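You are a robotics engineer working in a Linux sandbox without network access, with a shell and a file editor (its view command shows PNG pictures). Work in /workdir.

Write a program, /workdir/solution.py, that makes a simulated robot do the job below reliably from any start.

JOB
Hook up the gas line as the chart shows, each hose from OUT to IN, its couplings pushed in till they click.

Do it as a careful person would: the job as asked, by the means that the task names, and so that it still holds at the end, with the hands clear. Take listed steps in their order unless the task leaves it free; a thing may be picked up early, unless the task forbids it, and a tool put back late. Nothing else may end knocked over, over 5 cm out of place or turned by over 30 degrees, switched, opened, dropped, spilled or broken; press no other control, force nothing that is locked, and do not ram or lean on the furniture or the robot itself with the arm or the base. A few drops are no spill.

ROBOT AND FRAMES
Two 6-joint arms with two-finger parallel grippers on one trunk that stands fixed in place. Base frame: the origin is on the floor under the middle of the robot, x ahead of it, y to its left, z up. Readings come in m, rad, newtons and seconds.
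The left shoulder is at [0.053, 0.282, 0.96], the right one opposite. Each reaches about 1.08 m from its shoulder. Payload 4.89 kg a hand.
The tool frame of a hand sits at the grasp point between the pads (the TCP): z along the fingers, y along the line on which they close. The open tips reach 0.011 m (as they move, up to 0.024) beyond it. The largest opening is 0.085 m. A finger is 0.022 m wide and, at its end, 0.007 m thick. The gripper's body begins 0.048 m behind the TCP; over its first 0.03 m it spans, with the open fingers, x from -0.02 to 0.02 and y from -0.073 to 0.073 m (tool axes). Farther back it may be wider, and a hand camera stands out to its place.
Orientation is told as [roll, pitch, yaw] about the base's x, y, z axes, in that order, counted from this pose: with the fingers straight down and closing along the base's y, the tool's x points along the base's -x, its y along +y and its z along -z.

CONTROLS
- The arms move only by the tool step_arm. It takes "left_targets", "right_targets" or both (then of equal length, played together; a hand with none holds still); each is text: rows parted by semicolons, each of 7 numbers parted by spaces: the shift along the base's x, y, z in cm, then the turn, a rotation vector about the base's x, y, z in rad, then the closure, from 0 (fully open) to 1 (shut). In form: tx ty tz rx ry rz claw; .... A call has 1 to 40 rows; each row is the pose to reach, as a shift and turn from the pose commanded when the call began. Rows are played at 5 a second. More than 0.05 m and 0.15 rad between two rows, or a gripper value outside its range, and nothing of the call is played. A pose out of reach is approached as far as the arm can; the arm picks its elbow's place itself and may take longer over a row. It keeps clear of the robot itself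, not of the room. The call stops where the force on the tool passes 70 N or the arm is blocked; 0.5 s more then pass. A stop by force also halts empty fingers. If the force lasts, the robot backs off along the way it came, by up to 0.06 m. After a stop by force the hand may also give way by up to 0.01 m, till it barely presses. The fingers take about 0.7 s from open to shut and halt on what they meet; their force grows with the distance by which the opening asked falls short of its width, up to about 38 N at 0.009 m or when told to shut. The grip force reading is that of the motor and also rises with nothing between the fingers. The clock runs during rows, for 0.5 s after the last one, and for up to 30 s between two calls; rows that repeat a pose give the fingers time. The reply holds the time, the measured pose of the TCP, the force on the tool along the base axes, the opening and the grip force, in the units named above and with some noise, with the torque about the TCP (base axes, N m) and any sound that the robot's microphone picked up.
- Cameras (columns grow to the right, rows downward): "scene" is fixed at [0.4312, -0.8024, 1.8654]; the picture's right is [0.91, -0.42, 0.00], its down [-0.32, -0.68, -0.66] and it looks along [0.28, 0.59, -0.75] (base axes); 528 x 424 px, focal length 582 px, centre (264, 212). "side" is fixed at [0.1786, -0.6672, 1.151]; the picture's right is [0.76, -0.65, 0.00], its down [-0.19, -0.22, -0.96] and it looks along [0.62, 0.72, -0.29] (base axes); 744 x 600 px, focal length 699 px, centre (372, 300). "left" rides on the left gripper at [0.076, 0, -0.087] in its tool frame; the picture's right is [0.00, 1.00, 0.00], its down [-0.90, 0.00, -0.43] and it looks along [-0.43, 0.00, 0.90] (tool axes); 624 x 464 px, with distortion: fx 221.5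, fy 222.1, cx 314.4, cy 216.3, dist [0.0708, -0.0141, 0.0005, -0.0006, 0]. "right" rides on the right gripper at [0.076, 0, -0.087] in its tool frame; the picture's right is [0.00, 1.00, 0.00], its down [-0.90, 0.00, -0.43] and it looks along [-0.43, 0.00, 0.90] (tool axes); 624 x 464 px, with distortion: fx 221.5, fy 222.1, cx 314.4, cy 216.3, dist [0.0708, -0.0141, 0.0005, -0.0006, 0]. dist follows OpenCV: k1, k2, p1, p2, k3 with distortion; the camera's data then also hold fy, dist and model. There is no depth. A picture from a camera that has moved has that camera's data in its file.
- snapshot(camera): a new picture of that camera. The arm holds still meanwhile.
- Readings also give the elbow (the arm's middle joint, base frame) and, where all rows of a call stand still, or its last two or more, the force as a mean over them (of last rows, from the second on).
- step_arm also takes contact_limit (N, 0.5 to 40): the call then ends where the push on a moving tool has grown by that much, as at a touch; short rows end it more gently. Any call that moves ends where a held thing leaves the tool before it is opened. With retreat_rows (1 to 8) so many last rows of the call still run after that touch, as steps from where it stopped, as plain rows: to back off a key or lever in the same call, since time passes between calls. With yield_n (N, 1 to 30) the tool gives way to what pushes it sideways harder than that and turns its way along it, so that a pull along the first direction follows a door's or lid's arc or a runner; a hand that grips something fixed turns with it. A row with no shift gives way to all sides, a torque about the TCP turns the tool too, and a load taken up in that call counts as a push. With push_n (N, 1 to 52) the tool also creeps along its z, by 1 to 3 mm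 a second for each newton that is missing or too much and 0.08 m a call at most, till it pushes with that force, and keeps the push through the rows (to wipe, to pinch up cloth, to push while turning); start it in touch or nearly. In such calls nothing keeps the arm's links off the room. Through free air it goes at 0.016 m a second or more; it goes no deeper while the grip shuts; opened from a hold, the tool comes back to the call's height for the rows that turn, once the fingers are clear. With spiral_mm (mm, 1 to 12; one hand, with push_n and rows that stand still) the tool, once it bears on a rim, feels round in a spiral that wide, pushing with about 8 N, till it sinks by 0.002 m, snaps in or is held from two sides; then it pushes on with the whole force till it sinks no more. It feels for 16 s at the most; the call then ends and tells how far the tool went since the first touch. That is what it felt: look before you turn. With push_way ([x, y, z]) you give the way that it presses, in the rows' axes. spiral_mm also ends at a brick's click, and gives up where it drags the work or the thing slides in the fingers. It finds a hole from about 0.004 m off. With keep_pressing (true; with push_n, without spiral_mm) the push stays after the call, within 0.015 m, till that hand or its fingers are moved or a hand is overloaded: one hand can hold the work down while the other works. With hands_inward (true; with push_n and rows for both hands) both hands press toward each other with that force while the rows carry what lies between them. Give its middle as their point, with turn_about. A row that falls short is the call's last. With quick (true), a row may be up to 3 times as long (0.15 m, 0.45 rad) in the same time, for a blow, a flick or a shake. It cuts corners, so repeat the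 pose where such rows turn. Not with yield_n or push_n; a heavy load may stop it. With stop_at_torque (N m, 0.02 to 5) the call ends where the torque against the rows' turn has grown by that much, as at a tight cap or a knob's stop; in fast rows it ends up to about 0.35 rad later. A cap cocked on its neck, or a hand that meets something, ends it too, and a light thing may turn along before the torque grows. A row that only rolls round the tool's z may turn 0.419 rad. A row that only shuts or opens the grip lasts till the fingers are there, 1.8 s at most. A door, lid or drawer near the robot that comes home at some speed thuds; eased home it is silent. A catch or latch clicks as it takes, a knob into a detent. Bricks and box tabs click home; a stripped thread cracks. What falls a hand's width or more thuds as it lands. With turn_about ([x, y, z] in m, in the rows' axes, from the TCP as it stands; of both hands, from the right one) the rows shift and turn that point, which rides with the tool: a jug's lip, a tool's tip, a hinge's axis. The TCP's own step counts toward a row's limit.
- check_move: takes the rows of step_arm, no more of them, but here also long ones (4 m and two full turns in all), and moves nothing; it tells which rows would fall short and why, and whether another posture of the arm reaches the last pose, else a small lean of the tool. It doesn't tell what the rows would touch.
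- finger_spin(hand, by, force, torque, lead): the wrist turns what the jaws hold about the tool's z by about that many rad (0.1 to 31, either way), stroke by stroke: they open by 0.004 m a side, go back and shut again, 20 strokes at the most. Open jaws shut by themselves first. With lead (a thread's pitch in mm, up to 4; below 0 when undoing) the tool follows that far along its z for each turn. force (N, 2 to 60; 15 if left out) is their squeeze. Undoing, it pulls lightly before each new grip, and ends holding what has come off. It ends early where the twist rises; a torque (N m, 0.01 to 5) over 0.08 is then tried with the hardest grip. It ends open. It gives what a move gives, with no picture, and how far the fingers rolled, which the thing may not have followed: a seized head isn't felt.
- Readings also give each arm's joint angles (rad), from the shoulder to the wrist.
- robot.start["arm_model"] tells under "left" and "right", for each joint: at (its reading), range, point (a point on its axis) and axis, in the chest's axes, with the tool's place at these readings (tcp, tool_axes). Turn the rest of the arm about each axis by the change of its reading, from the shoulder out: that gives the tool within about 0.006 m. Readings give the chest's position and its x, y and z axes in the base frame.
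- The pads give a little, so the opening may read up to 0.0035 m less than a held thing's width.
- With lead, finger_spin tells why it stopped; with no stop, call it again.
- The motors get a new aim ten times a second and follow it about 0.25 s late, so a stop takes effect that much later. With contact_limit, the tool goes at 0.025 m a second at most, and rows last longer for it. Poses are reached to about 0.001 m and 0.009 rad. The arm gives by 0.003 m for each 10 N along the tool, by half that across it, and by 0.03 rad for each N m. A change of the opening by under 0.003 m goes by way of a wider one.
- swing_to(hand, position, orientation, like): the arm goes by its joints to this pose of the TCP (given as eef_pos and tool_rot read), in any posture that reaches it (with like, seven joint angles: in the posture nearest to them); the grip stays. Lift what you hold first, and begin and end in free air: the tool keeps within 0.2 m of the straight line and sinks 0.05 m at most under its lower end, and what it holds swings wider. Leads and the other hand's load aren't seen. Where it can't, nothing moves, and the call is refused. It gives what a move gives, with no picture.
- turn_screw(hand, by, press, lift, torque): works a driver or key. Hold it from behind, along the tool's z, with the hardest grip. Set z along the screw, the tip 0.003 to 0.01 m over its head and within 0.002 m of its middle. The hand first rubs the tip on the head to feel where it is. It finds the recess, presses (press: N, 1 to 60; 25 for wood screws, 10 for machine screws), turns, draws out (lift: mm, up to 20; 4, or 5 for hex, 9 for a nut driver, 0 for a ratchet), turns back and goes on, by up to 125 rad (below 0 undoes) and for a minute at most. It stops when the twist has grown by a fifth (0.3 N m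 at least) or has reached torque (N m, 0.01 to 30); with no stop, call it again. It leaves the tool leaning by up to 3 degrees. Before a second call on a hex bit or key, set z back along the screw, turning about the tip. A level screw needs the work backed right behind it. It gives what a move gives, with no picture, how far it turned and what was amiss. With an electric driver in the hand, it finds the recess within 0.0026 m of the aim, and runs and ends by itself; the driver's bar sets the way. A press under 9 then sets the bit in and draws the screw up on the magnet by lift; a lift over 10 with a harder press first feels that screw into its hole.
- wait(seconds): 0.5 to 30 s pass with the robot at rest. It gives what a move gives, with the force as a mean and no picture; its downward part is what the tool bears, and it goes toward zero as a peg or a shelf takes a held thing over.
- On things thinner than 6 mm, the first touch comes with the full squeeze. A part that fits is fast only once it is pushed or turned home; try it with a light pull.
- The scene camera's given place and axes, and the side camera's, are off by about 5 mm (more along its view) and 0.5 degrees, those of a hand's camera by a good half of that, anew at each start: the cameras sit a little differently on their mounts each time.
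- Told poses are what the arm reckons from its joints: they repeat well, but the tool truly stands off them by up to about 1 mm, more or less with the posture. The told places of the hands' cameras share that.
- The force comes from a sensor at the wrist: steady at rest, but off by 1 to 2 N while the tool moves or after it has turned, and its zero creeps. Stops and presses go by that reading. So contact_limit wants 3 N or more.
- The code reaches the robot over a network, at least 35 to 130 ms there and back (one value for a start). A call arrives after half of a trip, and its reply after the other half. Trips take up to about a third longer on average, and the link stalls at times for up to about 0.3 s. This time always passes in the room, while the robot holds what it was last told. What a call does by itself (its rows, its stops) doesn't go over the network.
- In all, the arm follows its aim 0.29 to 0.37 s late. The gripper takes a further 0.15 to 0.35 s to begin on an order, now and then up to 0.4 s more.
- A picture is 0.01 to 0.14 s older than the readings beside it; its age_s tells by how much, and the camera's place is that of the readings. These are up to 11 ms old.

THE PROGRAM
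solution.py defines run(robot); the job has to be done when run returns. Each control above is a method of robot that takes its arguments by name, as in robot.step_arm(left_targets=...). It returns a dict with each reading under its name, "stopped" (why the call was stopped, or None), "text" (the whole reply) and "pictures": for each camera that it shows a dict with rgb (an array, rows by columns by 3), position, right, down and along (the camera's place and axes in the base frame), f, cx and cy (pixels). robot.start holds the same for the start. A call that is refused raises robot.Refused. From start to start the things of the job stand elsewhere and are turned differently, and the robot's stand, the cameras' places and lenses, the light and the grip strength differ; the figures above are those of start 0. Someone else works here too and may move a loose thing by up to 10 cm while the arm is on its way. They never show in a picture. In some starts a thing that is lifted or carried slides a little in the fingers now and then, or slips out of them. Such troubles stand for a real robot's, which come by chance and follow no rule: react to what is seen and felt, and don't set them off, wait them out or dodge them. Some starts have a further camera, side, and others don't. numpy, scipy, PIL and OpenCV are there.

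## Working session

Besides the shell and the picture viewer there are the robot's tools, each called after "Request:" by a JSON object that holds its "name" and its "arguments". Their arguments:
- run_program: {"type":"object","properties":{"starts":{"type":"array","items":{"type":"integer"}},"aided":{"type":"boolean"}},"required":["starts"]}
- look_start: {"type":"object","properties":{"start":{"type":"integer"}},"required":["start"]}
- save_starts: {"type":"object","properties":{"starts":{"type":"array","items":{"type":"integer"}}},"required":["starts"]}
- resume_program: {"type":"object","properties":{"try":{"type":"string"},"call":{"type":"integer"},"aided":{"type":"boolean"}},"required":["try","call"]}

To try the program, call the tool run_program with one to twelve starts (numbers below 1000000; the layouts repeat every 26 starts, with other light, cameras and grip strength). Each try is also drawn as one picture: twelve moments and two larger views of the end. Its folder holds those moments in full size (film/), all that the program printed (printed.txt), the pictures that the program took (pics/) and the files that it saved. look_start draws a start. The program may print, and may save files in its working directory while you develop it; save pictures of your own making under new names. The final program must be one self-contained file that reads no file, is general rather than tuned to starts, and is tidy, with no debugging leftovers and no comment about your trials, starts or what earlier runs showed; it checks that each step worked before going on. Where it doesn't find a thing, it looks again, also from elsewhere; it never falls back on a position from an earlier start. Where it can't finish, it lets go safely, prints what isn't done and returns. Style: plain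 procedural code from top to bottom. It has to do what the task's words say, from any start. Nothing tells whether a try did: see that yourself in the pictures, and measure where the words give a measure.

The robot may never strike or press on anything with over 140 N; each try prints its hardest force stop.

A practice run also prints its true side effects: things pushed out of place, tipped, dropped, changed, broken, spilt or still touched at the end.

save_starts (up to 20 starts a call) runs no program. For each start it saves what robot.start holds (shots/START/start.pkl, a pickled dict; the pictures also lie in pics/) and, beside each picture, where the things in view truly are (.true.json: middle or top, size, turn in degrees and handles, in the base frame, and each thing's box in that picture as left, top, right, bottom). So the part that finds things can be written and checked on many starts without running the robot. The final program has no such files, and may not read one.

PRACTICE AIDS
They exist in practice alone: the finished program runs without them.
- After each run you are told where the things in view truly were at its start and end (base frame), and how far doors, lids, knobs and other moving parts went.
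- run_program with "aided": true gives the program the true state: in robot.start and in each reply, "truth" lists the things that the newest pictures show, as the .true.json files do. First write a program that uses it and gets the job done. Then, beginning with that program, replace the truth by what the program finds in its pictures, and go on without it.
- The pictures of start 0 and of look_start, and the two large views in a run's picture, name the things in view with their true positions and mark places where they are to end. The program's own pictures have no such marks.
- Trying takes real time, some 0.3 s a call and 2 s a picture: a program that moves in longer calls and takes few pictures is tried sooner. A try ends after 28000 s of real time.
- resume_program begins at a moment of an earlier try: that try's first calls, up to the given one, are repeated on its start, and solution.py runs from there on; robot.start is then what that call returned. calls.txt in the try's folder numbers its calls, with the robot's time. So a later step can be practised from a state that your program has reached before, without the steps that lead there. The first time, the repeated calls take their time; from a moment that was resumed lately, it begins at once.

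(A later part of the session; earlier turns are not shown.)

```bash
cd /workdir && cat src/30_ports.py src/40_hoses.py
```

```text
# ---------------------------------------------------------------- ports, units and the chart

def ring_match(view, points, step):
    """How much each place of a patch looks like a port: a grey ring round a dark bore, on paint."""
    half = round(0.015 / step)
    radius = np.hypot(*np.mgrid[-half:half + 1, -half:half + 1]) * step
    soft = max(step, 0.0015)
    ring = np.clip((RING_RADIUS - radius) / soft + 0.5, 0, 1) * np.clip((radius - BORE_RADIUS) / soft + 0.5, 0, 1)
    grey = sample(view, view["rgb"].min(2), points)
    grey[::2] += 0.03  # a ripple, so that blank patches match nothing
    return np.pad(cv2.matchTemplate(grey, ring.astype(np.float32), cv2.TM_CCOEFF_NORMED), half)


def find_rings(view):
    """Pixels of the row of ports in a view from the front, from left to right."""
    best, best_score = np.zeros((0, 3)), 0.0
    for distance in 0.2 * 1.06 ** np.arange(22):
        centre = view["place"] + distance * np.array([1.0, 0.0, -0.6])
        points = grid(centre, np.array([0.0, -1.0, 0.0]), UP, 1.6 * distance, 0.55 * distance, 0.002)
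        score = ring_match(view, points, 0.002)
        found = peaks(score, 19, 0.63)[:16]
        places, scores = points[tuple(found.T)], score[tuple(found.T)]
        for a, b in itertools.combinations(places, 2):
            line = unit(b - a)
            in_row = np.linalg.norm(np.cross(places - a, line), axis=1) < 0.005
            total = np.sum(scores[in_row] - 0.5)
            if abs(line[2]) < 0.25 and total > best_score:
                best, best_score = places[in_row], total
    return np.stack(project(view, best[np.argsort(-best[:, 1])]), -1)


def refine_ring(view, place, across, reach):
    """The pixel of the port that lies within reach of this place, or None."""
    points = grid(place, across, UP, 0.016 + reach, 0.016 + reach, 0.0005)
    score = ring_match(view, points, 0.0005)
    row, column = np.unravel_index(np.argmax(score), score.shape)
    around = grid(points[row, column], across, UP, 0.014, 0.014, 0.002)
    if score[row, column] < 0.65 or sample(view, view["hidden"], around, 1.0).max() > 0:
        return None
    return np.array(project(view, points[row, column]))


def row_axes(places):
    """The level directions into the units and along their row, to the right."""
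    across = np.linalg.svd(places[:, :2] - places[:, :2].mean(0))[2][0]
    across = np.r_[across, 0.0] * -np.sign(across[1])
    return np.cross(UP, across), across


def adjust(views, sightings, places):
    """Fit the ports and both hand cameras' mounts to the sightings (view, port, pixel)."""
    count = len(places)

    def unpack(x):
        return dict(zip(HANDS, x[:12].reshape(2, 6))), x[12:12 + 3 * count].reshape(-1, 3), x[12 + 3 * count:].reshape(-1, 3)

    def misfit(x):
        mounts, ports, slack = unpack(x)
        seen = [mounted(view, mounts[view["hand"]]) for view in views]
        pixels = [np.stack(project(view, ports + shift), -1) for view, shift in zip(seen, slack)]
        off = ports - ports.mean(0)
        return np.concatenate([np.ravel([pixels[v][k] - pixel for v, k, pixel in sightings]) / 0.35,
                               (x[:12].reshape(2, 6) / [0.003, 0.003, 0.006, 0.005, 0.005, 0.005]).ravel(),
                               slack.ravel() / 0.0004, off[:, 2] / 0.0005, off @ row_axes(ports)[0] / 0.001])

    start = np.concatenate([np.zeros(12), places.ravel(), np.zeros(3 * len(views))])
    fit = least_squares(misfit, start, loss="soft_l1", f_scale=2.0, x_scale=0.001)
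    mounts, ports, _ = unpack(fit.x)
    return mounts, ports, 0.35 * np.sqrt(np.mean(fit.fun[:2 * len(sightings)] ** 2))


def first_ports(views):
    """Rough places of the ports from a pair of front views, or None if these disagree."""
    rings = [find_rings(view) for view in views]
    if len(rings[0]) != len(rings[1]) or len(rings[0]) < 2 or len(rings[0]) % 2:
        return None
    origins = [view["place"] for view in views]
    places = np.array([meet(origins, pair) for pair in zip(*[rays(v, r) for v, r in zip(views, rings)])])
    off = places - places.mean(0)
    if np.abs(off[:, 2]).max() > 0.012 or np.abs(off @ row_axes(places)[0]).max() > 0.015:
        return None
    return places


def calibrate(views, places):
    """Exact ports, camera mounts and the fit's error in pixels; the first two views are the front pair."""
    mounts = {hand: np.zeros(6) for hand in HANDS}
    for used, reach in ((2, 0.010), (len(views), 0.014), (len(views), 0.005)):
        across = row_axes(places)[1]
        sightings = [(v, k, refine_ring(mounted(view, mounts[view["hand"]]), place, across, reach))
                     for v, view in enumerate(views[:used]) for k, place in enumerate(places)
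                     if unit(place - view["place"]) @ np.cross(UP, across) > 0.45]
        sightings = [s for s in sightings if s[2] is not None]
        if len(sightings) < len(places):
            return mounts, places, np.inf
        mounts, places, error = adjust(views[:used], sightings, places)
    return mounts, places, error


def read_units(views, places):
    """The units from left to right: their paint, and which of their ports is labelled IN and which OUT."""
    inward, across = row_axes(places)
    units = []
    for k, place in enumerate(places):
        face = grid(place + 0.006 * UP, across, UP, 0.018, 0.021, 0.001)
        clear = [v for v in views if sample(v, v["hidden"], face, 1.0).max() == 0]
        if not clear:
            return None
        view = max(clear, key=lambda v: (unit(place - v["place"]) @ inward) ** 2 / np.linalg.norm(place - v["place"]))
        patch = sample(view, view["rgb"], face)
        paint = np.median(patch[14:, np.r_[:4, -4:0]].reshape(-1, 3), 0)
        ink = np.linalg.norm(patch[:12] - paint, axis=2).mean(0)
        label = "OUT" if min(ink[3:7].mean(), ink[-7:-3].mean()) > 0.45 * ink[11:-11].mean() else "IN"
        if k == 0 or np.linalg.norm(place - places[k - 1]) > 0.65 * UNIT_WIDTH:
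            units.append({"paint": paint})
        if label in units[-1]:
            return None
        units[-1][label] = k
    return units


def find_tiles(view, units, places):
    """For each unit, the pixel of the tile with its paint on the chart; None if there's no such row."""
    rgb = cv2.GaussianBlur(view["rgb"], (0, 0), 0.6)
    paints = np.array([u["paint"] for u in units])
    tint = (rgb / rgb.sum(2, keepdims=True))[:, :, None] - paints / paints.sum(1, keepdims=True)
    nearest = np.linalg.norm(tint, axis=3).argmin(2)
    paper = cv2.dilate(rgb.min(2), np.ones((31, 31)))
    inked = (rgb.min(2) < 0.62 * paper) & (view["hidden"] == 0)
    over_units = unit(places.mean(0) + 0.13 * UP - view["place"])[2]
    choices = []
    for k in range(len(units)):
        density = cv2.blur(np.float32(inked & (nearest == k)), (13, 13))
        _, _, stats, centres = cv2.connectedComponentsWithStats(np.uint8(density > 0.3))
        choices.append([(c, np.sqrt(area)) for (_, _, w, h, area), c in zip(stats[1:], centres[1:])
                        if area > 120 and 0.5 < w / h < 2 and rays(view, c)[0, 2] > over_units])
    best, best_flaw = None, 0.5
    for tiles in itertools.product(*choices):
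        pixels, sizes = np.array([t[0] for t in tiles]), np.array([t[1] for t in tiles])
        steps = np.diff(pixels[np.argsort(pixels[:, 0])], axis=0)
        flaw = np.abs(steps - steps.mean(0)).max() / np.linalg.norm(steps.mean(0)) + sizes.std() / sizes.mean()
        if flaw < best_flaw:
            best, best_flaw = pixels, flaw
    return best


def read_chart(views, units, places):
    """The links (OUT port, IN port) in the chart's order, and the places of its tiles; None if unclear."""
    pixels = [find_tiles(view, units, places) for view in views]
    if any(p is None for p in pixels):
        return None
    bundles = [rays(view, p) for view, p in zip(views, pixels)]
    orders = [list(np.argsort(-bearing(bundle))) for bundle in bundles]
    chain = [units[k] for k in orders[0]]
    links = [(a.get("OUT"), b.get("IN")) for a, b in zip(chain, chain[1:])]
    if orders[0] != orders[1] or {p for link in links for p in link} != set(range(len(places))):
        return None
    return links, np.array([meet([view["place"] for view in views], pair) for pair in zip(*bundles)])


# ---------------------------------------------------------------- couplings and hoses

def in_sight(rig, view, points):
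    """Which points the view shows, hidden by neither the fingers nor the units."""
    seen, eye = sample(view, view["hidden"], points, 1.0) < 0.5, view["place"]
    for depth in (0.004, UNIT_DEPTH / 2, UNIT_DEPTH):
        share = (depth - eye[0]) / np.maximum(points[..., 0] - eye[0], 1e-6)
        y, z = [eye[i] + share * (points[..., i] - eye[i]) for i in (1, 2)]
        seen &= ~((points[..., 0] > depth) & (y > rig["row"][0]) & (y < rig["row"][1]) & (z < UNIT_HEIGHT))
    return seen


def grip_point(coupling):
    return coupling["tail"] + GRIP_AT * coupling["axis"]


def shows(rig, view, tails, axes):
    return in_sight(rig, view, tails) & in_sight(rig, view, tails + SLEEVE_TO * axes)


def views_of(rig, views, coupling):
    """The views that show this coupling, nearest first."""
    return sorted((view for view in views if shows(rig, view, coupling["tail"], coupling["axis"])),
                  key=lambda view: np.linalg.norm(view["place"] - coupling["tail"]))


def coupling_match(view, tails, axes, gap):
    """How well couplings at these poses fit a view, 0 to 1; edges are probed a gap to either side."""
    flank = unit(np.cross(axes, tails + GRIP_AT * axes - view["place"]))
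    facing = np.cross(axes, flank)

    def probe(name, along, beside=0.0, toward=0.0):
        along, beside, toward = [np.ravel(a)[None, :, None] for a in np.broadcast_arrays(along, beside, toward)]
        return sample(view, view[name],
                      tails[:, None] + along * axes[:, None] + beside * flank[:, None] + toward * facing[:, None])

    def edge(inner, outer):
        covered = probe("amber", *outer)
        return np.mean((1 - covered) * np.tanh((probe("pale", *inner) - probe("pale", *outer)) / 0.2) + 0.25 * covered, 1)

    body = np.linspace(SLEEVE_FROM + 0.004, SLEEVE_TO - 0.004, 5)
    sides = [edge((body, s * (SLEEVE_RADIUS - gap)), (body, s * (SLEEVE_RADIUS + gap))) for s in (1, -1)]
    rim = ([-0.006, -0.0045, 0.0045, 0.006], [0.0053, 0.0066, 0.0066, 0.0053])
    ends = [edge((at - s * gap, *rim), (at + s * gap, *rim)) for at, s in ((SLEEVE_FROM, -1), (SLEEVE_TO, 1))]
    behind = [-0.003, -0.007, -0.011, -0.016]
    beside_tube = np.maximum(*[probe("amber", behind, s * 0.0045).mean(1) for s in (1, -1)])
    tube = probe("amber", behind).mean(1) * (1 - 0.3 * beside_tube)
    cut = probe("amber", -gap, 0, TUBE_RADIUS)[:, 0] - probe("amber", gap, 0, TUBE_RADIUS)[:, 0]
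    terms = np.clip([sides[0], sides[1], 0.5 * (np.maximum(*ends) + np.mean(ends, 0)), tube, cut], 0, 1)
    return (1 - probe("amber", body).mean(1)) * np.prod(0.03 + terms, 0) ** 0.4


def coupling_score(rig, views, tails, axes, gap=0.003):
    """The match in all views that show a pose, nearer ones counting more, less a little for a raised pose."""
    total, weights = np.zeros(len(tails)), np.full(len(tails), 1e-6)
    for view in views:
        seen = shows(rig, view, tails, axes)
        if seen.any():
            weight = 1 / np.sum((tails[seen] - view["place"]) ** 2, 1)
            total[seen] += weight * coupling_match(view, tails[seen], axes[seen], gap)
            weights[seen] += weight
    raised = np.minimum(tails[:, 2] + GRIP_AT * axes[:, 2] - SLEEVE_RADIUS, 0.01) / 0.01 + 2 * np.abs(axes[:, 2])
    return total / weights * (1 - 0.04 * raised)


def fit_coupling(rig, views, guess, spread, gaps=(0.003, 0.003, 0.002, 0.002, 0.0015, 0.0015)):
    """The pose near a guess that fits best; spread is how far its place, bearing and rise are varied at first."""
    views = views_of(rig, views, guess)[:3]
    best = np.r_[grip_point(guess), bearing(guess["axis"]), np.arcsin(guess["axis"][2])]
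    spread = np.array(spread) * ([1] * 5 if len(views) > 1 else [1, 1, 0, 1, 0])
    random = np.random.default_rng(0)
    for gap in gaps:
        poses = best + np.vstack([np.zeros(5), random.normal(size=(300, 5))]) * spread
        if spread[2] > 0:
            poses[1::3, 2], poses[1::3, 4] = SLEEVE_RADIUS, 0.0
            poses[:, 2] = np.maximum(poses[:, 2], SLEEVE_RADIUS + 0.014 * np.abs(np.sin(poses[:, 4])))
        axes = heading(poses[:, 3], poses[:, 4])
        best = poses[np.argmax(coupling_score(rig, views, poses[:, :3] - GRIP_AT * axes, axes, gap))]
        spread *= 0.6
    axis = heading(best[3], best[4])
    tail = best[:3] - GRIP_AT * axis
    return {"tail": tail, "axis": axis, "port": None, "score": coupling_score(rig, views, tail[None], axis[None])[0]}


def amber_volume(rig, views):
    """For cells over the bench, how surely a tube runs through them; 0.3 where no view shows them."""
    corner = np.array([BENCH_FRONT - 0.10, rig["row"][0] - 0.42, TUBE_RADIUS])
    shape = np.int32(np.array([0.68, rig["row"][1] + 0.42 - corner[1], 0.088]) / CELL)
    floor = corner + np.moveaxis(np.indices((*shape[:2], 1)), 0, -1)[:, :, 0] * CELL
    logs, weights = np.zeros((2, shape[2], *shape[:2]), np.float32)
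    for view in views:
        tube = cv2.GaussianBlur(view["amber"], (0, 0), 0.9)
        tube /= np.maximum(cv2.dilate(tube, np.ones((7, 7))), 0.6)
        layers = np.dstack([np.log(0.02 + tube), 1 - view["hidden"]])
        nearness = np.float32(in_sight(rig, view, floor) / np.linalg.norm(floor - view["place"], axis=-1))
        for level in range(shape[2]):
            plane = np.c_[[0, CELL[1], 0], [CELL[0], 0, 0], corner + level * CELL * UP - view["place"]]
            cut = cv2.warpPerspective(layers, view["lens"] @ view["axes"] @ plane, (shape[1], shape[0]),
                                      flags=cv2.INTER_LINEAR | cv2.WARP_INVERSE_MAP)
            weight = nearness * (cut[..., 1] > 0.99)
            logs[level] += weight * cut[..., 0]
            weights[level] += weight
    amber = np.where(weights > 0, np.exp(logs / np.maximum(weights, 1e-6)), 0.3)
    return {"corner": corner, "amber": np.moveaxis(amber, 0, 2), "shown": np.moveaxis(weights > 0, 0, 2)}


def amber_at(volume, points):
    index = np.rint((points - volume["corner"]) / CELL).astype(int)
    index[..., 2] = np.maximum(index[..., 2], 0)
    inside = np.all((index >= 0) & (index < volume["amber"].shape), -1)
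    return np.where(inside, volume["amber"][tuple(np.moveaxis(index * inside[..., None], -1, 0))], 0.1)


def seated(rig, port):
    """The coupling that is home in this port."""
    return {"tail": rig["ports"][port] - SLEEVE_TO * INWARD, "axis": INWARD, "port": port, "score": 0.8}


def find_couplings(rig, views, volume, known):
    """Further couplings, where a tube ends in a pale sleeve; only two views together can show a raised one."""
    cells = np.argwhere((volume["amber"] > 0.45) & volume["shown"])
    flat = cells[:, 2] == 1
    raised = np.isin(cells[:, 2], (3, 5, 7, 9, 11))
    guesses = [np.zeros((0, 6))]
    for yaw, pitch in itertools.product(np.arange(36) * np.pi / 18, (0.0, -0.35, 0.25)):
        axis = heading(yaw, pitch)
        places = volume["corner"] + cells[raised | (flat & (pitch == 0))] * CELL + 0.001 * UP
        places = places[(places[:, 2] + SLEEVE_TO * axis[2] > 0.005) & (amber_at(volume, places + 0.006 * axis) < 0.6)]
        along = amber_at(volume, places[:, None] + np.outer([-0.005, -0.010, 0.006, 0.014, 0.024], axis))
        places = places[along[:, :2].min(1) - along[:, 2:].mean(1) > 0.4]
        guesses.append(np.c_[places + 0.001 * axis, np.tile(axis, (len(places), 1))])
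    tails, axes = np.hsplit(np.vstack(guesses), 2)
    sure = (tails[:, 2] < SLEEVE_RADIUS + 0.002) | (sum(np.int32(shows(rig, view, tails, axes)) for view in views) > 1)
    tails, axes = tails[sure], axes[sure]
    scores = coupling_score(rig, views, tails, axes)

    def same_as(coupling, points):
        offsets = points - grip_point(coupling)
        lines = [unit(grip_point(coupling) - view["place"]) for view in views_of(rig, views, coupling)]
        return np.any([np.linalg.norm(offsets, axis=-1) < 0.014]
                      + [np.linalg.norm(np.cross(offsets, line), axis=-1) < 0.008 for line in lines], 0)

    for coupling in known:
        scores[same_as(coupling, tails + GRIP_AT * axes)] = 0
    found = []
    for _ in range(2 * len(rig["ports"]) - len(known)):
        if not np.any(scores > 0.15):
            break
        k = np.argmax(scores)
        guess = {"tail": tails[k], "axis": axes[k]}
        fit = fit_coupling(rig, views, guess, [0.002, 0.002, 0.003, 0.1, 0.12])
        for coupling in (guess, fit):
            scores[same_as(coupling, tails + GRIP_AT * axes)] = 0
        if fit["score"] > 0.3 and not any(same_as(other, grip_point(fit)) for other in known + found):
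            found.append(fit)
    return found


def trace(volume, end):
    """Follow the tube from a coupling's tail by a beam search; gives whole-length paths and their costs."""
    turns = np.array(list(itertools.product([-0.6, -0.4, -0.23, -0.1, 0, 0.1, 0.23, 0.4, 0.6], [-0.2, 0, 0.2])))
    count = round(TUBE_LENGTH / TRACE_STEP)
    paths, ways = np.tile(end["tail"], (2, 1, 1)), np.tile(-end["axis"], (2, 1))
    costs, bends = np.zeros(2), np.array([1.0, -1.0])
    for k in range(count):
        sideways = unit(np.cross(UP, ways))[:, None]
        new_ways = unit(ways[:, None] + turns[:, :1] * sideways + turns[:, 1:] * np.cross(ways[:, None], sideways))
        lowest = np.maximum((TUBE_RADIUS - paths[:, -1, 2:]) / TRACE_STEP, -0.6)
        new_ways = heading(bearing(new_ways), np.arcsin(np.clip(new_ways[..., 2], lowest, 0.6)))
        places = paths[:, -1, None] + TRACE_STEP * new_ways
        amber = amber_at(volume, places) * amber_at(volume, (places + paths[:, -1, None]) / 2)
        at_rest = TRACE_STEP / BEND_RADIUS * (abs(k + 0.5 - count / 2) * TRACE_STEP < np.pi / 2 * BEND_RADIUS)
        strain = (turns[:, 0] - at_rest * bends[:, None]) ** 2 + turns[:, 1] ** 2
        total = (costs[:, None] - 0.5 * np.log(amber) + 4.0 * strain + 3.0 * (places[..., 2] - TUBE_RADIUS)).ravel()
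        order = np.argsort(total)[:4000]
        parent, child = np.divmod(order, len(turns))
        state = np.c_[places[parent, child] / [0.004, 0.004, 0.006], bearing(new_ways[parent, child]) / 0.25, bends[parent]]
        first = np.sort(np.unique(np.int64(np.rint(state)) @ 1000 ** np.arange(5), return_index=True)[1])[:500]
        parent, child = parent[first], child[first]
        paths = np.concatenate([paths[parent], places[parent, child][:, None]], 1)
        ways, costs, bends = new_ways[parent, child], total[order[first]], bends[parent]
    return paths, costs


def find_hoses(rig, volume, ends):
    """Pair the couplings by their tubes; a hose's path starts at its first end, and the other may be a guess."""
    for end in (end for end in ends if end["score"] > 0.55):
        under = grid(grip_point(end), end["axis"], np.cross(UP, end["axis"]), 0.022, 0.011, 0.001)
        i, j = np.clip(np.rint((under - volume["corner"]) / CELL).astype(int), 0, np.array(volume["amber"].shape) - 1).T[:2]
        volume["amber"][i, j, :2] = np.maximum(volume["amber"][i, j, :2], 0.4)
    traces = [trace(volume, end) for end in ends]
    joins = {}
    for (i, (paths, costs)), (j, end) in itertools.product(enumerate(traces), enumerate(ends)):
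        miss = paths[:, -1] - end["tail"]
        along = miss @ end["axis"]
        aside = np.linalg.norm((miss - along[:, None] * end["axis"]) * [1, 1, 0.5], axis=1)
        askew = np.linalg.norm(unit(paths[:, -1] - paths[:, -2]) - end["axis"], axis=1)
        total = costs + (along / 0.012) ** 2 + (aside / 0.006) ** 2 + 3 * askew ** 2
        k = np.argmin(total)
        joins[i, j] = (total[k], paths[k])
    finished = {port for link in rig["links"] if set(link) <= rig["latched"] for port in link}
    pairs = {}
    for i, j in itertools.combinations(range(len(ends)), 2):
        a, b = (i, j) if joins[i, j][0] < joins[j, i][0] else (j, i)
        cost = joins[a, b][0] + min(joins[b, a][0] - joins[a, b][0], 6.0) / 2
        ports = {ends[i]["port"], ends[j]["port"]}
        allowed = any(ports == set(link) for link in rig["links"]) or (None in ports and not ports & finished)
        if allowed and cost < WORST_TRACE:
            pairs[i, j] = {"ends": [ends[a], ends[b]], "path": joins[a, b][1],
                           "cost": cost + sum(40 * max(0.7 - ends[k]["score"], 0) for k in (i, j))}
    plans = [()]
    for pair in pairs:
        plans += [plan + (pair,) for plan in plans if len(plan) < len(rig["links"]) and not set(pair) & set(sum(plan, ()))]
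    worth = np.array([sum(WORST_TRACE + 10 - pairs[pair]["cost"] for pair in plan) for plan in plans])
    chosen = plans[np.argmax(worth)]
    hoses = [dict(pairs[pair], margin=worth.max() - max(w for w, plan in zip(worth, plans) if pair not in plan))
             for pair in chosen]
    unpaired = sorted(set(range(len(ends))) - set(sum(chosen, ())), key=lambda i: -ends[i]["score"])
    for i in unpaired[:len(rig["ports"]) - 2 * len(chosen)]:
        paths, costs = traces[i]
        guess = {"tail": paths[0, -1], "axis": unit(paths[0, -1] - paths[0, -2]), "port": None, "score": 0.0}
        hoses.append({"ends": [ends[i], guess], "path": paths[0], "cost": costs[0], "margin": 0.0})
    return [dict(hose, shown=amber_at(volume, hose["path"]) > 0.45) for hose in hoses]
```

```bash
cd /workdir && ls runs | tail -12 && for d in runs/010_start25 runs/010_start16; do echo == $d; grep -v "close (\|push_home True\|missed" $d/log.txt | cut -c1-230 | head -50; done; cat dev/load.py dev/show.py
```

```text
008_start5
008_start7
009_start0
009_start14
009_start16
009_start21
009_start22
009_start25
010_start0
010_start14
010_start16
010_start25
== runs/010_start25
18 d1 survey [] <(-123,2,8|1.6|1.0) (-27,3,8|1.6|1.0) c8 m36> <(-105,-428,8|-0.3|1.0) (-75,-337,8|-0.3|1.0) c9 m46> <(15,423,8|-0.4|0.9) (-20,334,9|-0.4|0.9) c9 m11> <(-130,179,8|-1.7|0.9) (-35,162,8|-1.7|0.8) c9 m46>
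18   plan (2, 'left', [-0.123, 0.002, 0.008], 1.58, 0.008, 'plug') [(7, 0.6), (5, 1.5), (2, 0.0), (6, 0.0), (4, 4.6), (1, 0.0), (0, 5.3), (3, 6.6)]
44      ['push_n', 'push_way', 'spiral_mm'] [-0.022, 0.105, 0.063, 0.001, 0.229] [-2.7, -0.2, -0.8] 0.0156 ['the left tool went since the first touch: [0.0097, 0.0001, 0.0017]', 'heard: snap', 'stopped in row 2 (left hand): sank']
58 d3 survey [2] <(-20,334,8|-0.4|0.9) (16,423,8|-0.4|0.9) c8 m12> <(-105,-428,8|-0.3|0.9) (-76,-337,8|-0.3|1.0) c8 m47> <(-129,179,8|-1.7|0.9) (-35,161,8|-1.7|0.8) c7 m27> <2 (-16,17,9|0.1|0.0) c12 m0> <(-14,190,11|-0.9|0.3) (-11
67 d4 survey [2] <2 (-38,15,8|0.1|1.0) c14 m41> <(15,423,8|-0.4|1.0) (-20,334,8|-0.4|0.9) c9 m46> <(-105,-428,9|-0.3|1.0) (-75,-337,8|-0.3|0.9) c8 m47> <(-35,162,8|-1.7|0.8) (-130,179,8|-1.7|0.8) c9 m26>
67   plan (6, 'right', [-0.038, 0.015, 0.008], 0.09, 0.008, 'plug') [(6, -0.5), (7, 0.0), (5, 0.0), (1, 2.9), (4, 2.0), (0, 5.3), (3, 5.3)]
92      ['push_n', 'push_way', 'spiral_mm'] [-0.024, -0.192, 0.063, -0.003, 0.243] [-2.2, -0.2, 0.0] 0.0156 ['the right tool went since the first touch: [0.0071, 0.0003, 0.0018]', 'heard: snap', 'stopped in row 2 (right hand): san
106 d6 survey [2, 6] <(16,423,8|-0.4|0.9) (-20,334,8|-0.3|0.9) c8 m12> <(-105,-429,8|-0.3|0.9) (-75,-337,8|-0.3|1.0) c8 m47> <(-35,161,8|-1.7|0.8) (-129,179,8|-1.8|0.9) c8 m30>
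106   plan (5, 'right', [-0.075, -0.337, 0.008], -0.3, 0.008, 'plug') [(7, 2.9), (5, 0.0), (1, 2.9), (4, 0.0), (0, 5.3), (3, 3.2)]
131      ['push_n', 'push_way', 'spiral_mm'] [-0.024, -0.101, 0.063, -0.007, 0.243] [-1.6, 0.1, 0.5] 0.0156 ['the right tool went since the first touch: [0.0096, 0.0004, 0.0016]', 'heard: snap', 'stopped in row 2 (right hand): san
144 d8 survey [2, 5, 6] <5 (-140,-313,8|-1.1|1.0) c11 m44> <(-20,334,8|-0.4|0.9) (15,423,8|-0.4|0.9) c8 m47> <(-130,179,8|-1.7|0.9) (-35,162,8|-1.7|0.8) c8 m31>
144   plan (7, 'right', [-0.14, -0.313, 0.008], -1.05, 0.008, 'plug') [(7, -0.5), (4, 0.0), (1, 2.9), (3, 3.2), (0, 5.3)]
168      ['push_n', 'push_way', 'spiral_mm'] [-0.023, -0.24, 0.063, -0.003, 0.243] [-2.6, -0.3, -0.4] 0.0156 ['the right tool went since the first touch: [0.0093, 0.0003, 0.0016]', 'heard: snap', 'stopped in row 2 (right hand): sa
181 d10 survey [2, 5, 6, 7] <(16,423,8|-0.4|0.9) (-20,334,8|-0.4|0.9) c9 m46> <(-129,179,8|-1.8|0.9) (-35,162,8|-1.7|0.9) c8 m31>
181   plan (4, 'left', [-0.129, 0.179, 0.008], 1.39, 0.008, 'SHIFT [-0.176, 0.024, 0.027, 2.191, 0.3]') [(4, 0.0), (1, 2.9), (0, 5.3), (3, 3.2)]
214 d12 survey [2, 5, 6, 7] <(-20,335,8|-0.4|1.0) (15,423,8|-0.4|0.9) c9 m46> <(-178,28,8|-1.1|0.9) (-37,152,8|-0.4|0.9) c8 m47>
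214   plan (1, 'left', [-0.037, 0.152, 0.008], -0.44, 0.008, 'plug') [(4, 0.8), (1, 0.0), (3, 2.4), (0, 3.2)]
240      ['push_n', 'push_way', 'spiral_mm'] [-0.023, 0.153, 0.063, 0.002, 0.242] [-1.9, -0.2, -0.1] 0.0156 ['the left tool went since the first touch: [0.0095, -0.0001, 0.0014]', 'heard: snap', 'stopped in row 2 (left hand): sank
253 d14 survey [1, 2, 5, 6, 7] <1 (-172,19,8|-1.1|0.9) c12 m43> <(-20,334,9|-0.4|1.0) (16,424,8|-0.4|0.9) c8 m47>
253   plan (4, 'left', [-0.172, 0.019, 0.008], -1.12, 0.008, 'plug') [(4, -0.5), (3, 0.3), (0, 3.0)]
279      ['push_n', 'push_way', 'spiral_mm'] [-0.023, -0.01, 0.063, 0.0, 0.229] [-3.1, -0.8, -0.2] 0.0156 ['the left tool went since the first touch: [0.0072, -0.0002, 0.0018]', 'heard: snap', 'stopped in row 2 (left hand): sank']
292 d16 survey [1, 2, 5, 6, 7] <(-20,334,9|-0.4|1.0) (15,423,8|-0.4|0.9) c8 m47> <1 (-56,108,42|0.9|0.0) c9 m0>
301 d17 survey [1, 2, 5, 6, 7] <(-20,334,8|-0.4|1.0) (16,423,8|-0.4|1.0) c8 m47> <1 (-3,-9,57|0.0|0.0) c9 m0> <(178,-263,8|-1.1|0.3) (213,-226,8|-0.1|0.0) c46 m0>
311 d18 survey [1, 2, 5, 6, 7] <(16,423,8|-0.4|1.0) (-20,335,8|-0.4|1.0) c8 m47> <1 (-57,105,46|0.8|0.0) c9 m0> <(169,-241,8|-1.0|0.3) (3,-262,3|-1.6|0.0) c45 m0>
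311   plan (3, 'left', [-0.02, 0.335, 0.008], -0.35, 0.008, 'plug') [(4, -0.5), (0, 3.0), (3, 0.0)]
338      ['push_n', 'push_way', 'spiral_mm'] [-0.023, 0.038, 0.063, 0.01, 0.23] [-2.7, -0.9, -0.6] 0.0156 ['the left tool went since the first touch: [0.0073, -0.0002, 0.0017]', 'heard: snap', 'stopped in row 2 (left hand): sank']
351 d20 survey [1, 2, 5, 6, 7] <(-124,256,8|1.0|1.0) (-26,111,45|0.3|0.0) c7 m0> <1 (-59,107,44|0.9|0.0) c9 m0> <2 (-127,250,3|1.0|0.0) c7 m0> <6 (-36,-236,56|-0.0|0.0) c8 m0>
360 d21 survey [1, 2, 5, 6, 7] <(-125,255,8|1.0|0.9) (-25,117,43|0.5|0.0) c7 m0> <1 (-55,105,45|0.8|0.0) c9 m0> <2 (-128,251,3|1.0|0.0) c9 m0> <6 (-37,-239,54|-0.1|0.0) c9 m0> <(178,-263,8|-1.1|0.3) (198,-255,3|-0.9|0.0) c45 m0>
370 d22 survey [1, 2, 5, 6, 7] <(-124,256,8|1.0|1.0) (-11,88,3|0.2|0.0) c5 m0> <1 (-55,109,46|0.9|0.0) c9 m0> <2 (-128,250,3|1.0|0.0) c6 m0> <6 (-20,-238,3|-0.1|0.0) c6 m0> <(-157,57,17|0.2|0.3) (11,293,110|0.3|0.0) c46 m0> <(-192
370   plan (4, 'left', [-0.154, 0.001, 0.003], -0.36, 0.003, 'SHIFT [-0.254, 0.201, 0.024, -0.357, 0.0]') [(4, 8.8), (6, 11.1), (2, 11.2), (0, 11.1), (3, 9.4)]
388      [] [-0.253, 0.201, 0.085, -0.353, 0.003] [6.3, -2.2, -1.3] 0.0048 ['heard: pop']
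404 d24 survey [1, 2, 5, 6, 7] <1 (-113,85,18|-0.8|0.9) c15 m3> <(-138,209,10|1.0|0.9) (-38,112,46|0.6|0.0) c7 m0>
413 d25 survey [1, 2, 5, 6, 7] <1 (-113,86,19|-0.8|0.9) c17 m3> <(-138,210,9|1.0|0.9) (-2,43,57|0.1|0.0) c9 m0> <(177,-263,8|-1.2|0.3) (175,-266,3|-1.6|0.0) c44 m0>
424 d26 survey [1, 2, 5, 6, 7] <1 (-113,85,19|-0.8|0.9) c10 m5> <2 6 c30 m25> <(-138,210,8|1.0|1.0) (-15,87,3|0.2|0.0) c6 m0> <(166,-239,8|-1.5|0.3) (171,-231,3|-1.6|0.0) c41 m0>
424   plan (4, 'left', [-0.133, 0.107, 0.003], -0.79, 0.003, 'SHIFT [-0.183, 0.082, 0.024, 0.011, 0.0]') [(4, 1.5), (0, 4.8), (3, 3.1)]
455 d28 survey [1, 2, 5, 6, 7] <1 (-114,45,18|-0.7|0.8) c15 m2> <(-148,179,9|1.0|0.9) (-53,105,45|0.8|0.0) c10 m0>
464 d29 survey [1, 2, 5, 6, 7] <1 (-115,45,19|-0.7|0.8) c18 m1> <(-148,178,9|1.0|0.8) (-2,38,57|0.0|0.0) c9 m0> <(177,-263,8|-1.1|0.3) (207,-242,3|-0.4|0.0) c46 m0>
474 d30 survey [2, 5, 6, 7] <(-114,45,19|-0.7|0.8) (-21,153,44|0.0|0.8) c13 m3> <(-148,178,8|1.0|0.9) (-19,85,3|0.2|0.0) c8 m0> <(-184,150,8|-2.9|0.3) (-218,96,23|1.7|0.0) c22 m0>
474   plan (0, 'left', [-0.238, 0.143, 0.003], 0.74, 0.003, 'SHIFT [-0.238, 0.343, 0.024, 0.74, 0.0]') [(1, 14.2), (4, 11.8), (3, 11.3), (0, 11.1)]
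492      [] [-0.238, 0.342, 0.085, 0.739, -0.005] [0.0, -0.2, 0.6] 0.0051 ['heard: pop']
510      [] [-0.08, 0.45, 0.245, 1.572, -0.096] [-0.9, 0.6, -0.4] 0.0847 [' row 13 (row 13: joint 6 at its end (1 is at the shoulder); short by 0.001 m and 0.14 rad)']
== runs/010_start16
18 d1 survey [] <(62,-436,9|0.1|0.9) (53,-341,8|0.1|1.0) c9 m46> <(-86,394,8|-0.4|0.9) (-127,307,8|-0.4|0.9) c9 m46> <(-132,-108,8|1.6|0.9) (-37,-110,9|1.6|0.9) c9 m46> <(-158,168,8|-2.1|0.9) (-79,112,8|-2.0|0.8) c9 m46>
18   plan (7, 'right', [0.062, -0.436, 0.009], 0.12, 0.008, 'plug') [(7, 1.3), (5, 6.9), (2, 2.3), (6, 0.0), (4, 0.0), (1, 0.0), (0, 3.4), (3, 3.8)]
46      ['push_n', 'push_way', 'spiral_mm'] [-0.023, -0.238, 0.062, -0.006, 0.264] [-2.4, -0.6, 2.1] 0.0156 ['the right tool went since the first touch: [0.0094, 0.0004, 0.0013]', 'heard: snap', 'stopped in row 2 (right hand): san
59 d3 survey [7] <7 (-103,-311,8|-1.0|0.9) c16 m39> <(-127,307,8|-0.4|0.9) (-85,394,8|-0.4|0.9) c9 m46> <(-37,-110,9|1.6|0.9) (-132,-108,9|1.6|0.9) c8 m44> <(-80,113,8|-2.0|0.8) (-158,168,8|-2.1|0.9) c9 m46>
59   plan (6, 'right', [-0.051, -0.276, 0.003], 0.8, 0.003, 'SHIFT [-0.151, -0.276, 0.024, 0.796, 0.0]') [(5, 5.6), (6, 0.0), (2, 2.2), (1, 0.0), (4, 0.0), (3, 3.8), (0, 3.5)]
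91 d5 survey [7] <7 (-99,-315,8|-1.4|0.9) c13 m12> <(-89,-149,10|0.5|1.0) (-48,-147,8|0.8|0.9) c9 m12> <(-85,394,8|-0.4|0.9) (-127,307,8|-0.4|0.9) c9 m26> <(-79,112,8|-2.0|0.8) (-158,167,8|-2.1|0.9) c8 m26>
91   plan (6, 'right', [-0.073, -0.176, 0.003], 0.85, 0.003, 'SHIFT [-0.123, -0.176, 0.024, 0.019, 0.0]') [(5, 3.3), (2, 2.2), (6, 0.0), (1, 0.0), (4, 0.0), (0, 3.5), (3, 3.8)]
114      ['contact_limit'] [-0.123, -0.176, 0.03, 0.019, 0.0] [-0.1, 0.1, 1.9] 0.0048 [" as was asked; the commanded pose now lies on the row's line, as far along as the tool got"]
115    set_down False [-0.123, -0.176, 0.032, 0.019, 0.003] [0.1, 0.3, 0.6] 0.0048
129      [] [-0.08, 0.45, 0.245, 1.569, -0.092] [0.3, -2.6, 1.4] 0.0852 [' row 13 (row 13: joint 6 at its end (1 is at the shoulder); short by 0.001 m and 0.14 rad)']
import glob, pickle, sys, time, json, os, numpy as np, cv2
from PIL import Image
np.set_printoptions(precision=4, suppress=True, linewidth=160)
SRC=''.join(open(f).read() for f in sorted(glob.glob('/workdir/src/*.py')))
open('/tmp/sol_src.py','w').write(SRC)
exec(compile(SRC,'/tmp/sol_src.py','exec'))
COL=[(255,0,0),(0,200,0),(0,80,255),(255,0,255),(0,220,220),(255,255,0),(0,0,0),(255,255,255)]*3
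def draw(view,hoses,sc=1.5,extra=()):
    im=np.clip(view['rgb']*140,0,255).astype('u1'); im=cv2.resize(im,None,fx=sc,fy=sc)
    def px(P): return np.int32((np.stack(project(view,P),-1)+0.5)*sc)
    for h,c in list(zip(hoses,COL))+[({'path':np.zeros((0,3)),'ends':list(extra)},(255,255,0))]:
        for p in px(h['path']): cv2.circle(im,tuple(p.tolist()),1,c,-1)
        for e in h['ends']:
            a,b=px(np.array([e['tail'],e['tail']+NOSE_TIP*e['axis']]))
            if min(a.min(),b.min())>0: cv2.line(im,tuple(a.tolist()),tuple(b.tolist()),c,1)
    return im
def torig(rig,view):
    v=mounted(view,rig['mounts'][view['hand']])
    return dict(v,place=rig['axes']@(v['place']-rig['origin']),axes=v['axes']@rig['axes'].T)
exec(open('dev/load.py').read())
# show.py rundir [ids]: top-down mosaics of the surveys with the traced hoses
def topdown(D,res=0.002,over=True):
    rig=D['rig']; views=[torig(rig,make_view(p,h)) for h,p,t in D['raw']]
    xs=np.arange(0.17,-0.33,-res); ys=np.arange(0.56,-0.56,-res)
    P=np.stack(np.broadcast_arrays(xs[:,None],ys[None,:],0.006),-1)
    best=np.full(P.shape[:2],9.); im=np.zeros(P.shape)
    for v in views:
        d=np.linalg.norm(P-v['place'],axis=-1)+3*(sample(v,v['hidden'],P,1.0)>0.5)
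        m=d<best; im[m]=sample(v,v['rgb'],P)[m]; best=np.minimum(best,d)
    im=np.clip(im*150,0,255).astype('u1')
    px=lambda p:(int(round((0.56-p[1])/res)),int(round((0.17-p[0])/res)))
    if over:
      for h,c in zip(D['hoses'],COL):
        for p in h['path'][::2]: cv2.circle(im,px(p),0 if res>0.0015 else 1,c,-1)
        for e in h['ends']: cv2.line(im,px(e['tail']),px(e['tail']+NOSE_TIP*e['axis']),c,1)
    return im
if __name__=='__main__':
    ims=[]
    for a in sys.argv[1:]:
        d,_,ids=a.partition(':')
        for f in sorted(glob.glob('runs/'+d+'/d*_survey.pkl')):
            k=int(os.path.basename(f)[1:].split('_')[0])
            if ids=='last':
                if f!=sorted(glob.glob('runs/'+d+'/d*_survey.pkl'))[-1]: continue
            elif ids and str(k) not in ids.split(','): continue
            im=topdown(pickle.load(open(f,'rb'))); cv2.putText(im,'%s d%d'%(d[4:],k),(3,14),0,0.5,(255,255,0),1); ims.append(im)
    n=3 if len(ims)>4 else 2
    ims+=[ims[0]*0]*(-len(ims)%n)
    Image.fromarray(np.vstack([np.hstack(ims[i:i+n]) for i in range(0,len(ims),n)])).save('v/a.png')
```

```bash
cd /workdir && ls runs/010_start25 | grep -v "^d[0-9]" ; cat runs/010_start25/printed.txt | head -20; tail -5 runs/010_start25/calls.txt; python3 - <<'E'
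import pickle,glob
D=pickle.load(open('runs/010_start25/d14_survey.pkl','rb'))
for t in D['raw'][0][2]: print(t)
E
```

```text
calls.txt
film
film.png
log.txt
pics
printed.txt
solution.py
Traceback (most recent call last):
  File "solution.py", line 1089, in run
    hook_up(rig)
    ~~~~~~~^^^^^
  File "solution.py", line 1065, in hook_up
    hoses, views = survey(rig, idle)
                   ~~~~~~^^^^^^^^^^^
  File "solution.py", line 693, in survey
    views = look_from(rig, BENCH_VIEWS + shift)
  File "solution.py", line 646, in look_from
    move(rig, paths, OPENING) or move(rig, paths, OPENING)
                                 ~~~~^^^^^^^^^^^^^^^^^^^^^
  File "solution.py", line 1151, in move
    ok = _move(rig, paths, gap, **k)
  File "solution.py", line 614, in move
    if not play(rig, {hand: rows(rig, hand, way[:length], gap) for hand, way in ways.items()}, **options):
292 502.9 s step_arm
293 502.9 s snapshot
294 503.0 s snapshot
295 506.4 s step_arm
296 509.8 s step_arm
{'name': 'amber hose', 'centre': [0.766, 0.455, 0.729], 'corners': [[0.725, 0.508, 0.728], [0.699, 0.445, 0.728], [0.832, 0.377, 0.733], [0.868, 0.466, 0.733]], 'top_z': 0.733}
{'name': 'hose coupling', 'centre': [0.891, 0.457, 0.733], 'size': [0.016, 0.016, 0.052], 'yaw': -112.0, 'tilt': 90, 'foot_top_z': [0.725, 0.741]}
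{'name': 'hose coupling', 'centre': [0.856, 0.368, 0.733], 'size': [0.016, 0.016, 0.052], 'yaw': -112.0, 'tilt': 90, 'foot_top_z': [0.725, 0.741]}
{'name': 'amber hose', 'centre': [0.696, 0.181, 0.74], 'corners': [[0.684, 0.232, 0.736], [0.621, 0.19, 0.728], [0.689, 0.072, 0.733], [0.832, 0.189, 0.768]], 'top_z': 0.768}
{'name': 'hose coupling', 'centre': [0.857, 0.189, 0.768], 'size': [0.016, 0.016, 0.052], 'yaw': -90.0, 'tilt': 89, 'foot_top_z': [0.759, 0.776]}
{'name': 'hose coupling', 'centre': [0.7, 0.05, 0.733], 'size': [0.016, 0.016, 0.052], 'yaw': -154.0, 'tilt': 90, 'foot_top_z': [0.725, 0.741]}
{'name': 'amber hose', 'centre': [0.745, -0.133, 0.748], 'corners': [[0.831, -0.065, 0.768], [0.696, -0.092, 0.734], [0.696, -0.174, 0.733], [0.832, -0.204, 0.768]], 'top_z': 0.768}
{'name': 'hose coupling', 'centre': [0.856, -0.065, 0.767], 'size': [0.016, 0.016, 0.052], 'yaw': -90.0, 'tilt': 89, 'foot_top_z': [0.759, 0.776]}
{'name': 'hose coupling', 'centre': [0.857, -0.204, 0.767], 'size': [0.016, 0.016, 0.052], 'yaw': -91.0, 'tilt': 89, 'foot_top_z': [0.759, 0.776]}
{'name': 'amber hose', 'centre': [0.771, -0.007, 0.752], 'corners': [[0.832, 0.14, 0.768], [0.798, 0.126, 0.762], [0.798, -0.141, 0.762], [0.832, -0.155, 0.768]], 'top_z': 0.768}
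{'name': 'hose coupling', 'centre': [0.857, 0.141, 0.767], 'size': [0.016, 0.016, 0.052], 'yaw': -89.0, 'tilt': 89, 'foot_top_z': [0.759, 0.775]}
{'name': 'hose coupling', 'centre': [0.857, -0.156, 0.767], 'size': [0.016, 0.016, 0.052], 'yaw': -91.0, 'tilt': 89, 'foot_top_z': [0.759, 0.776]}
```

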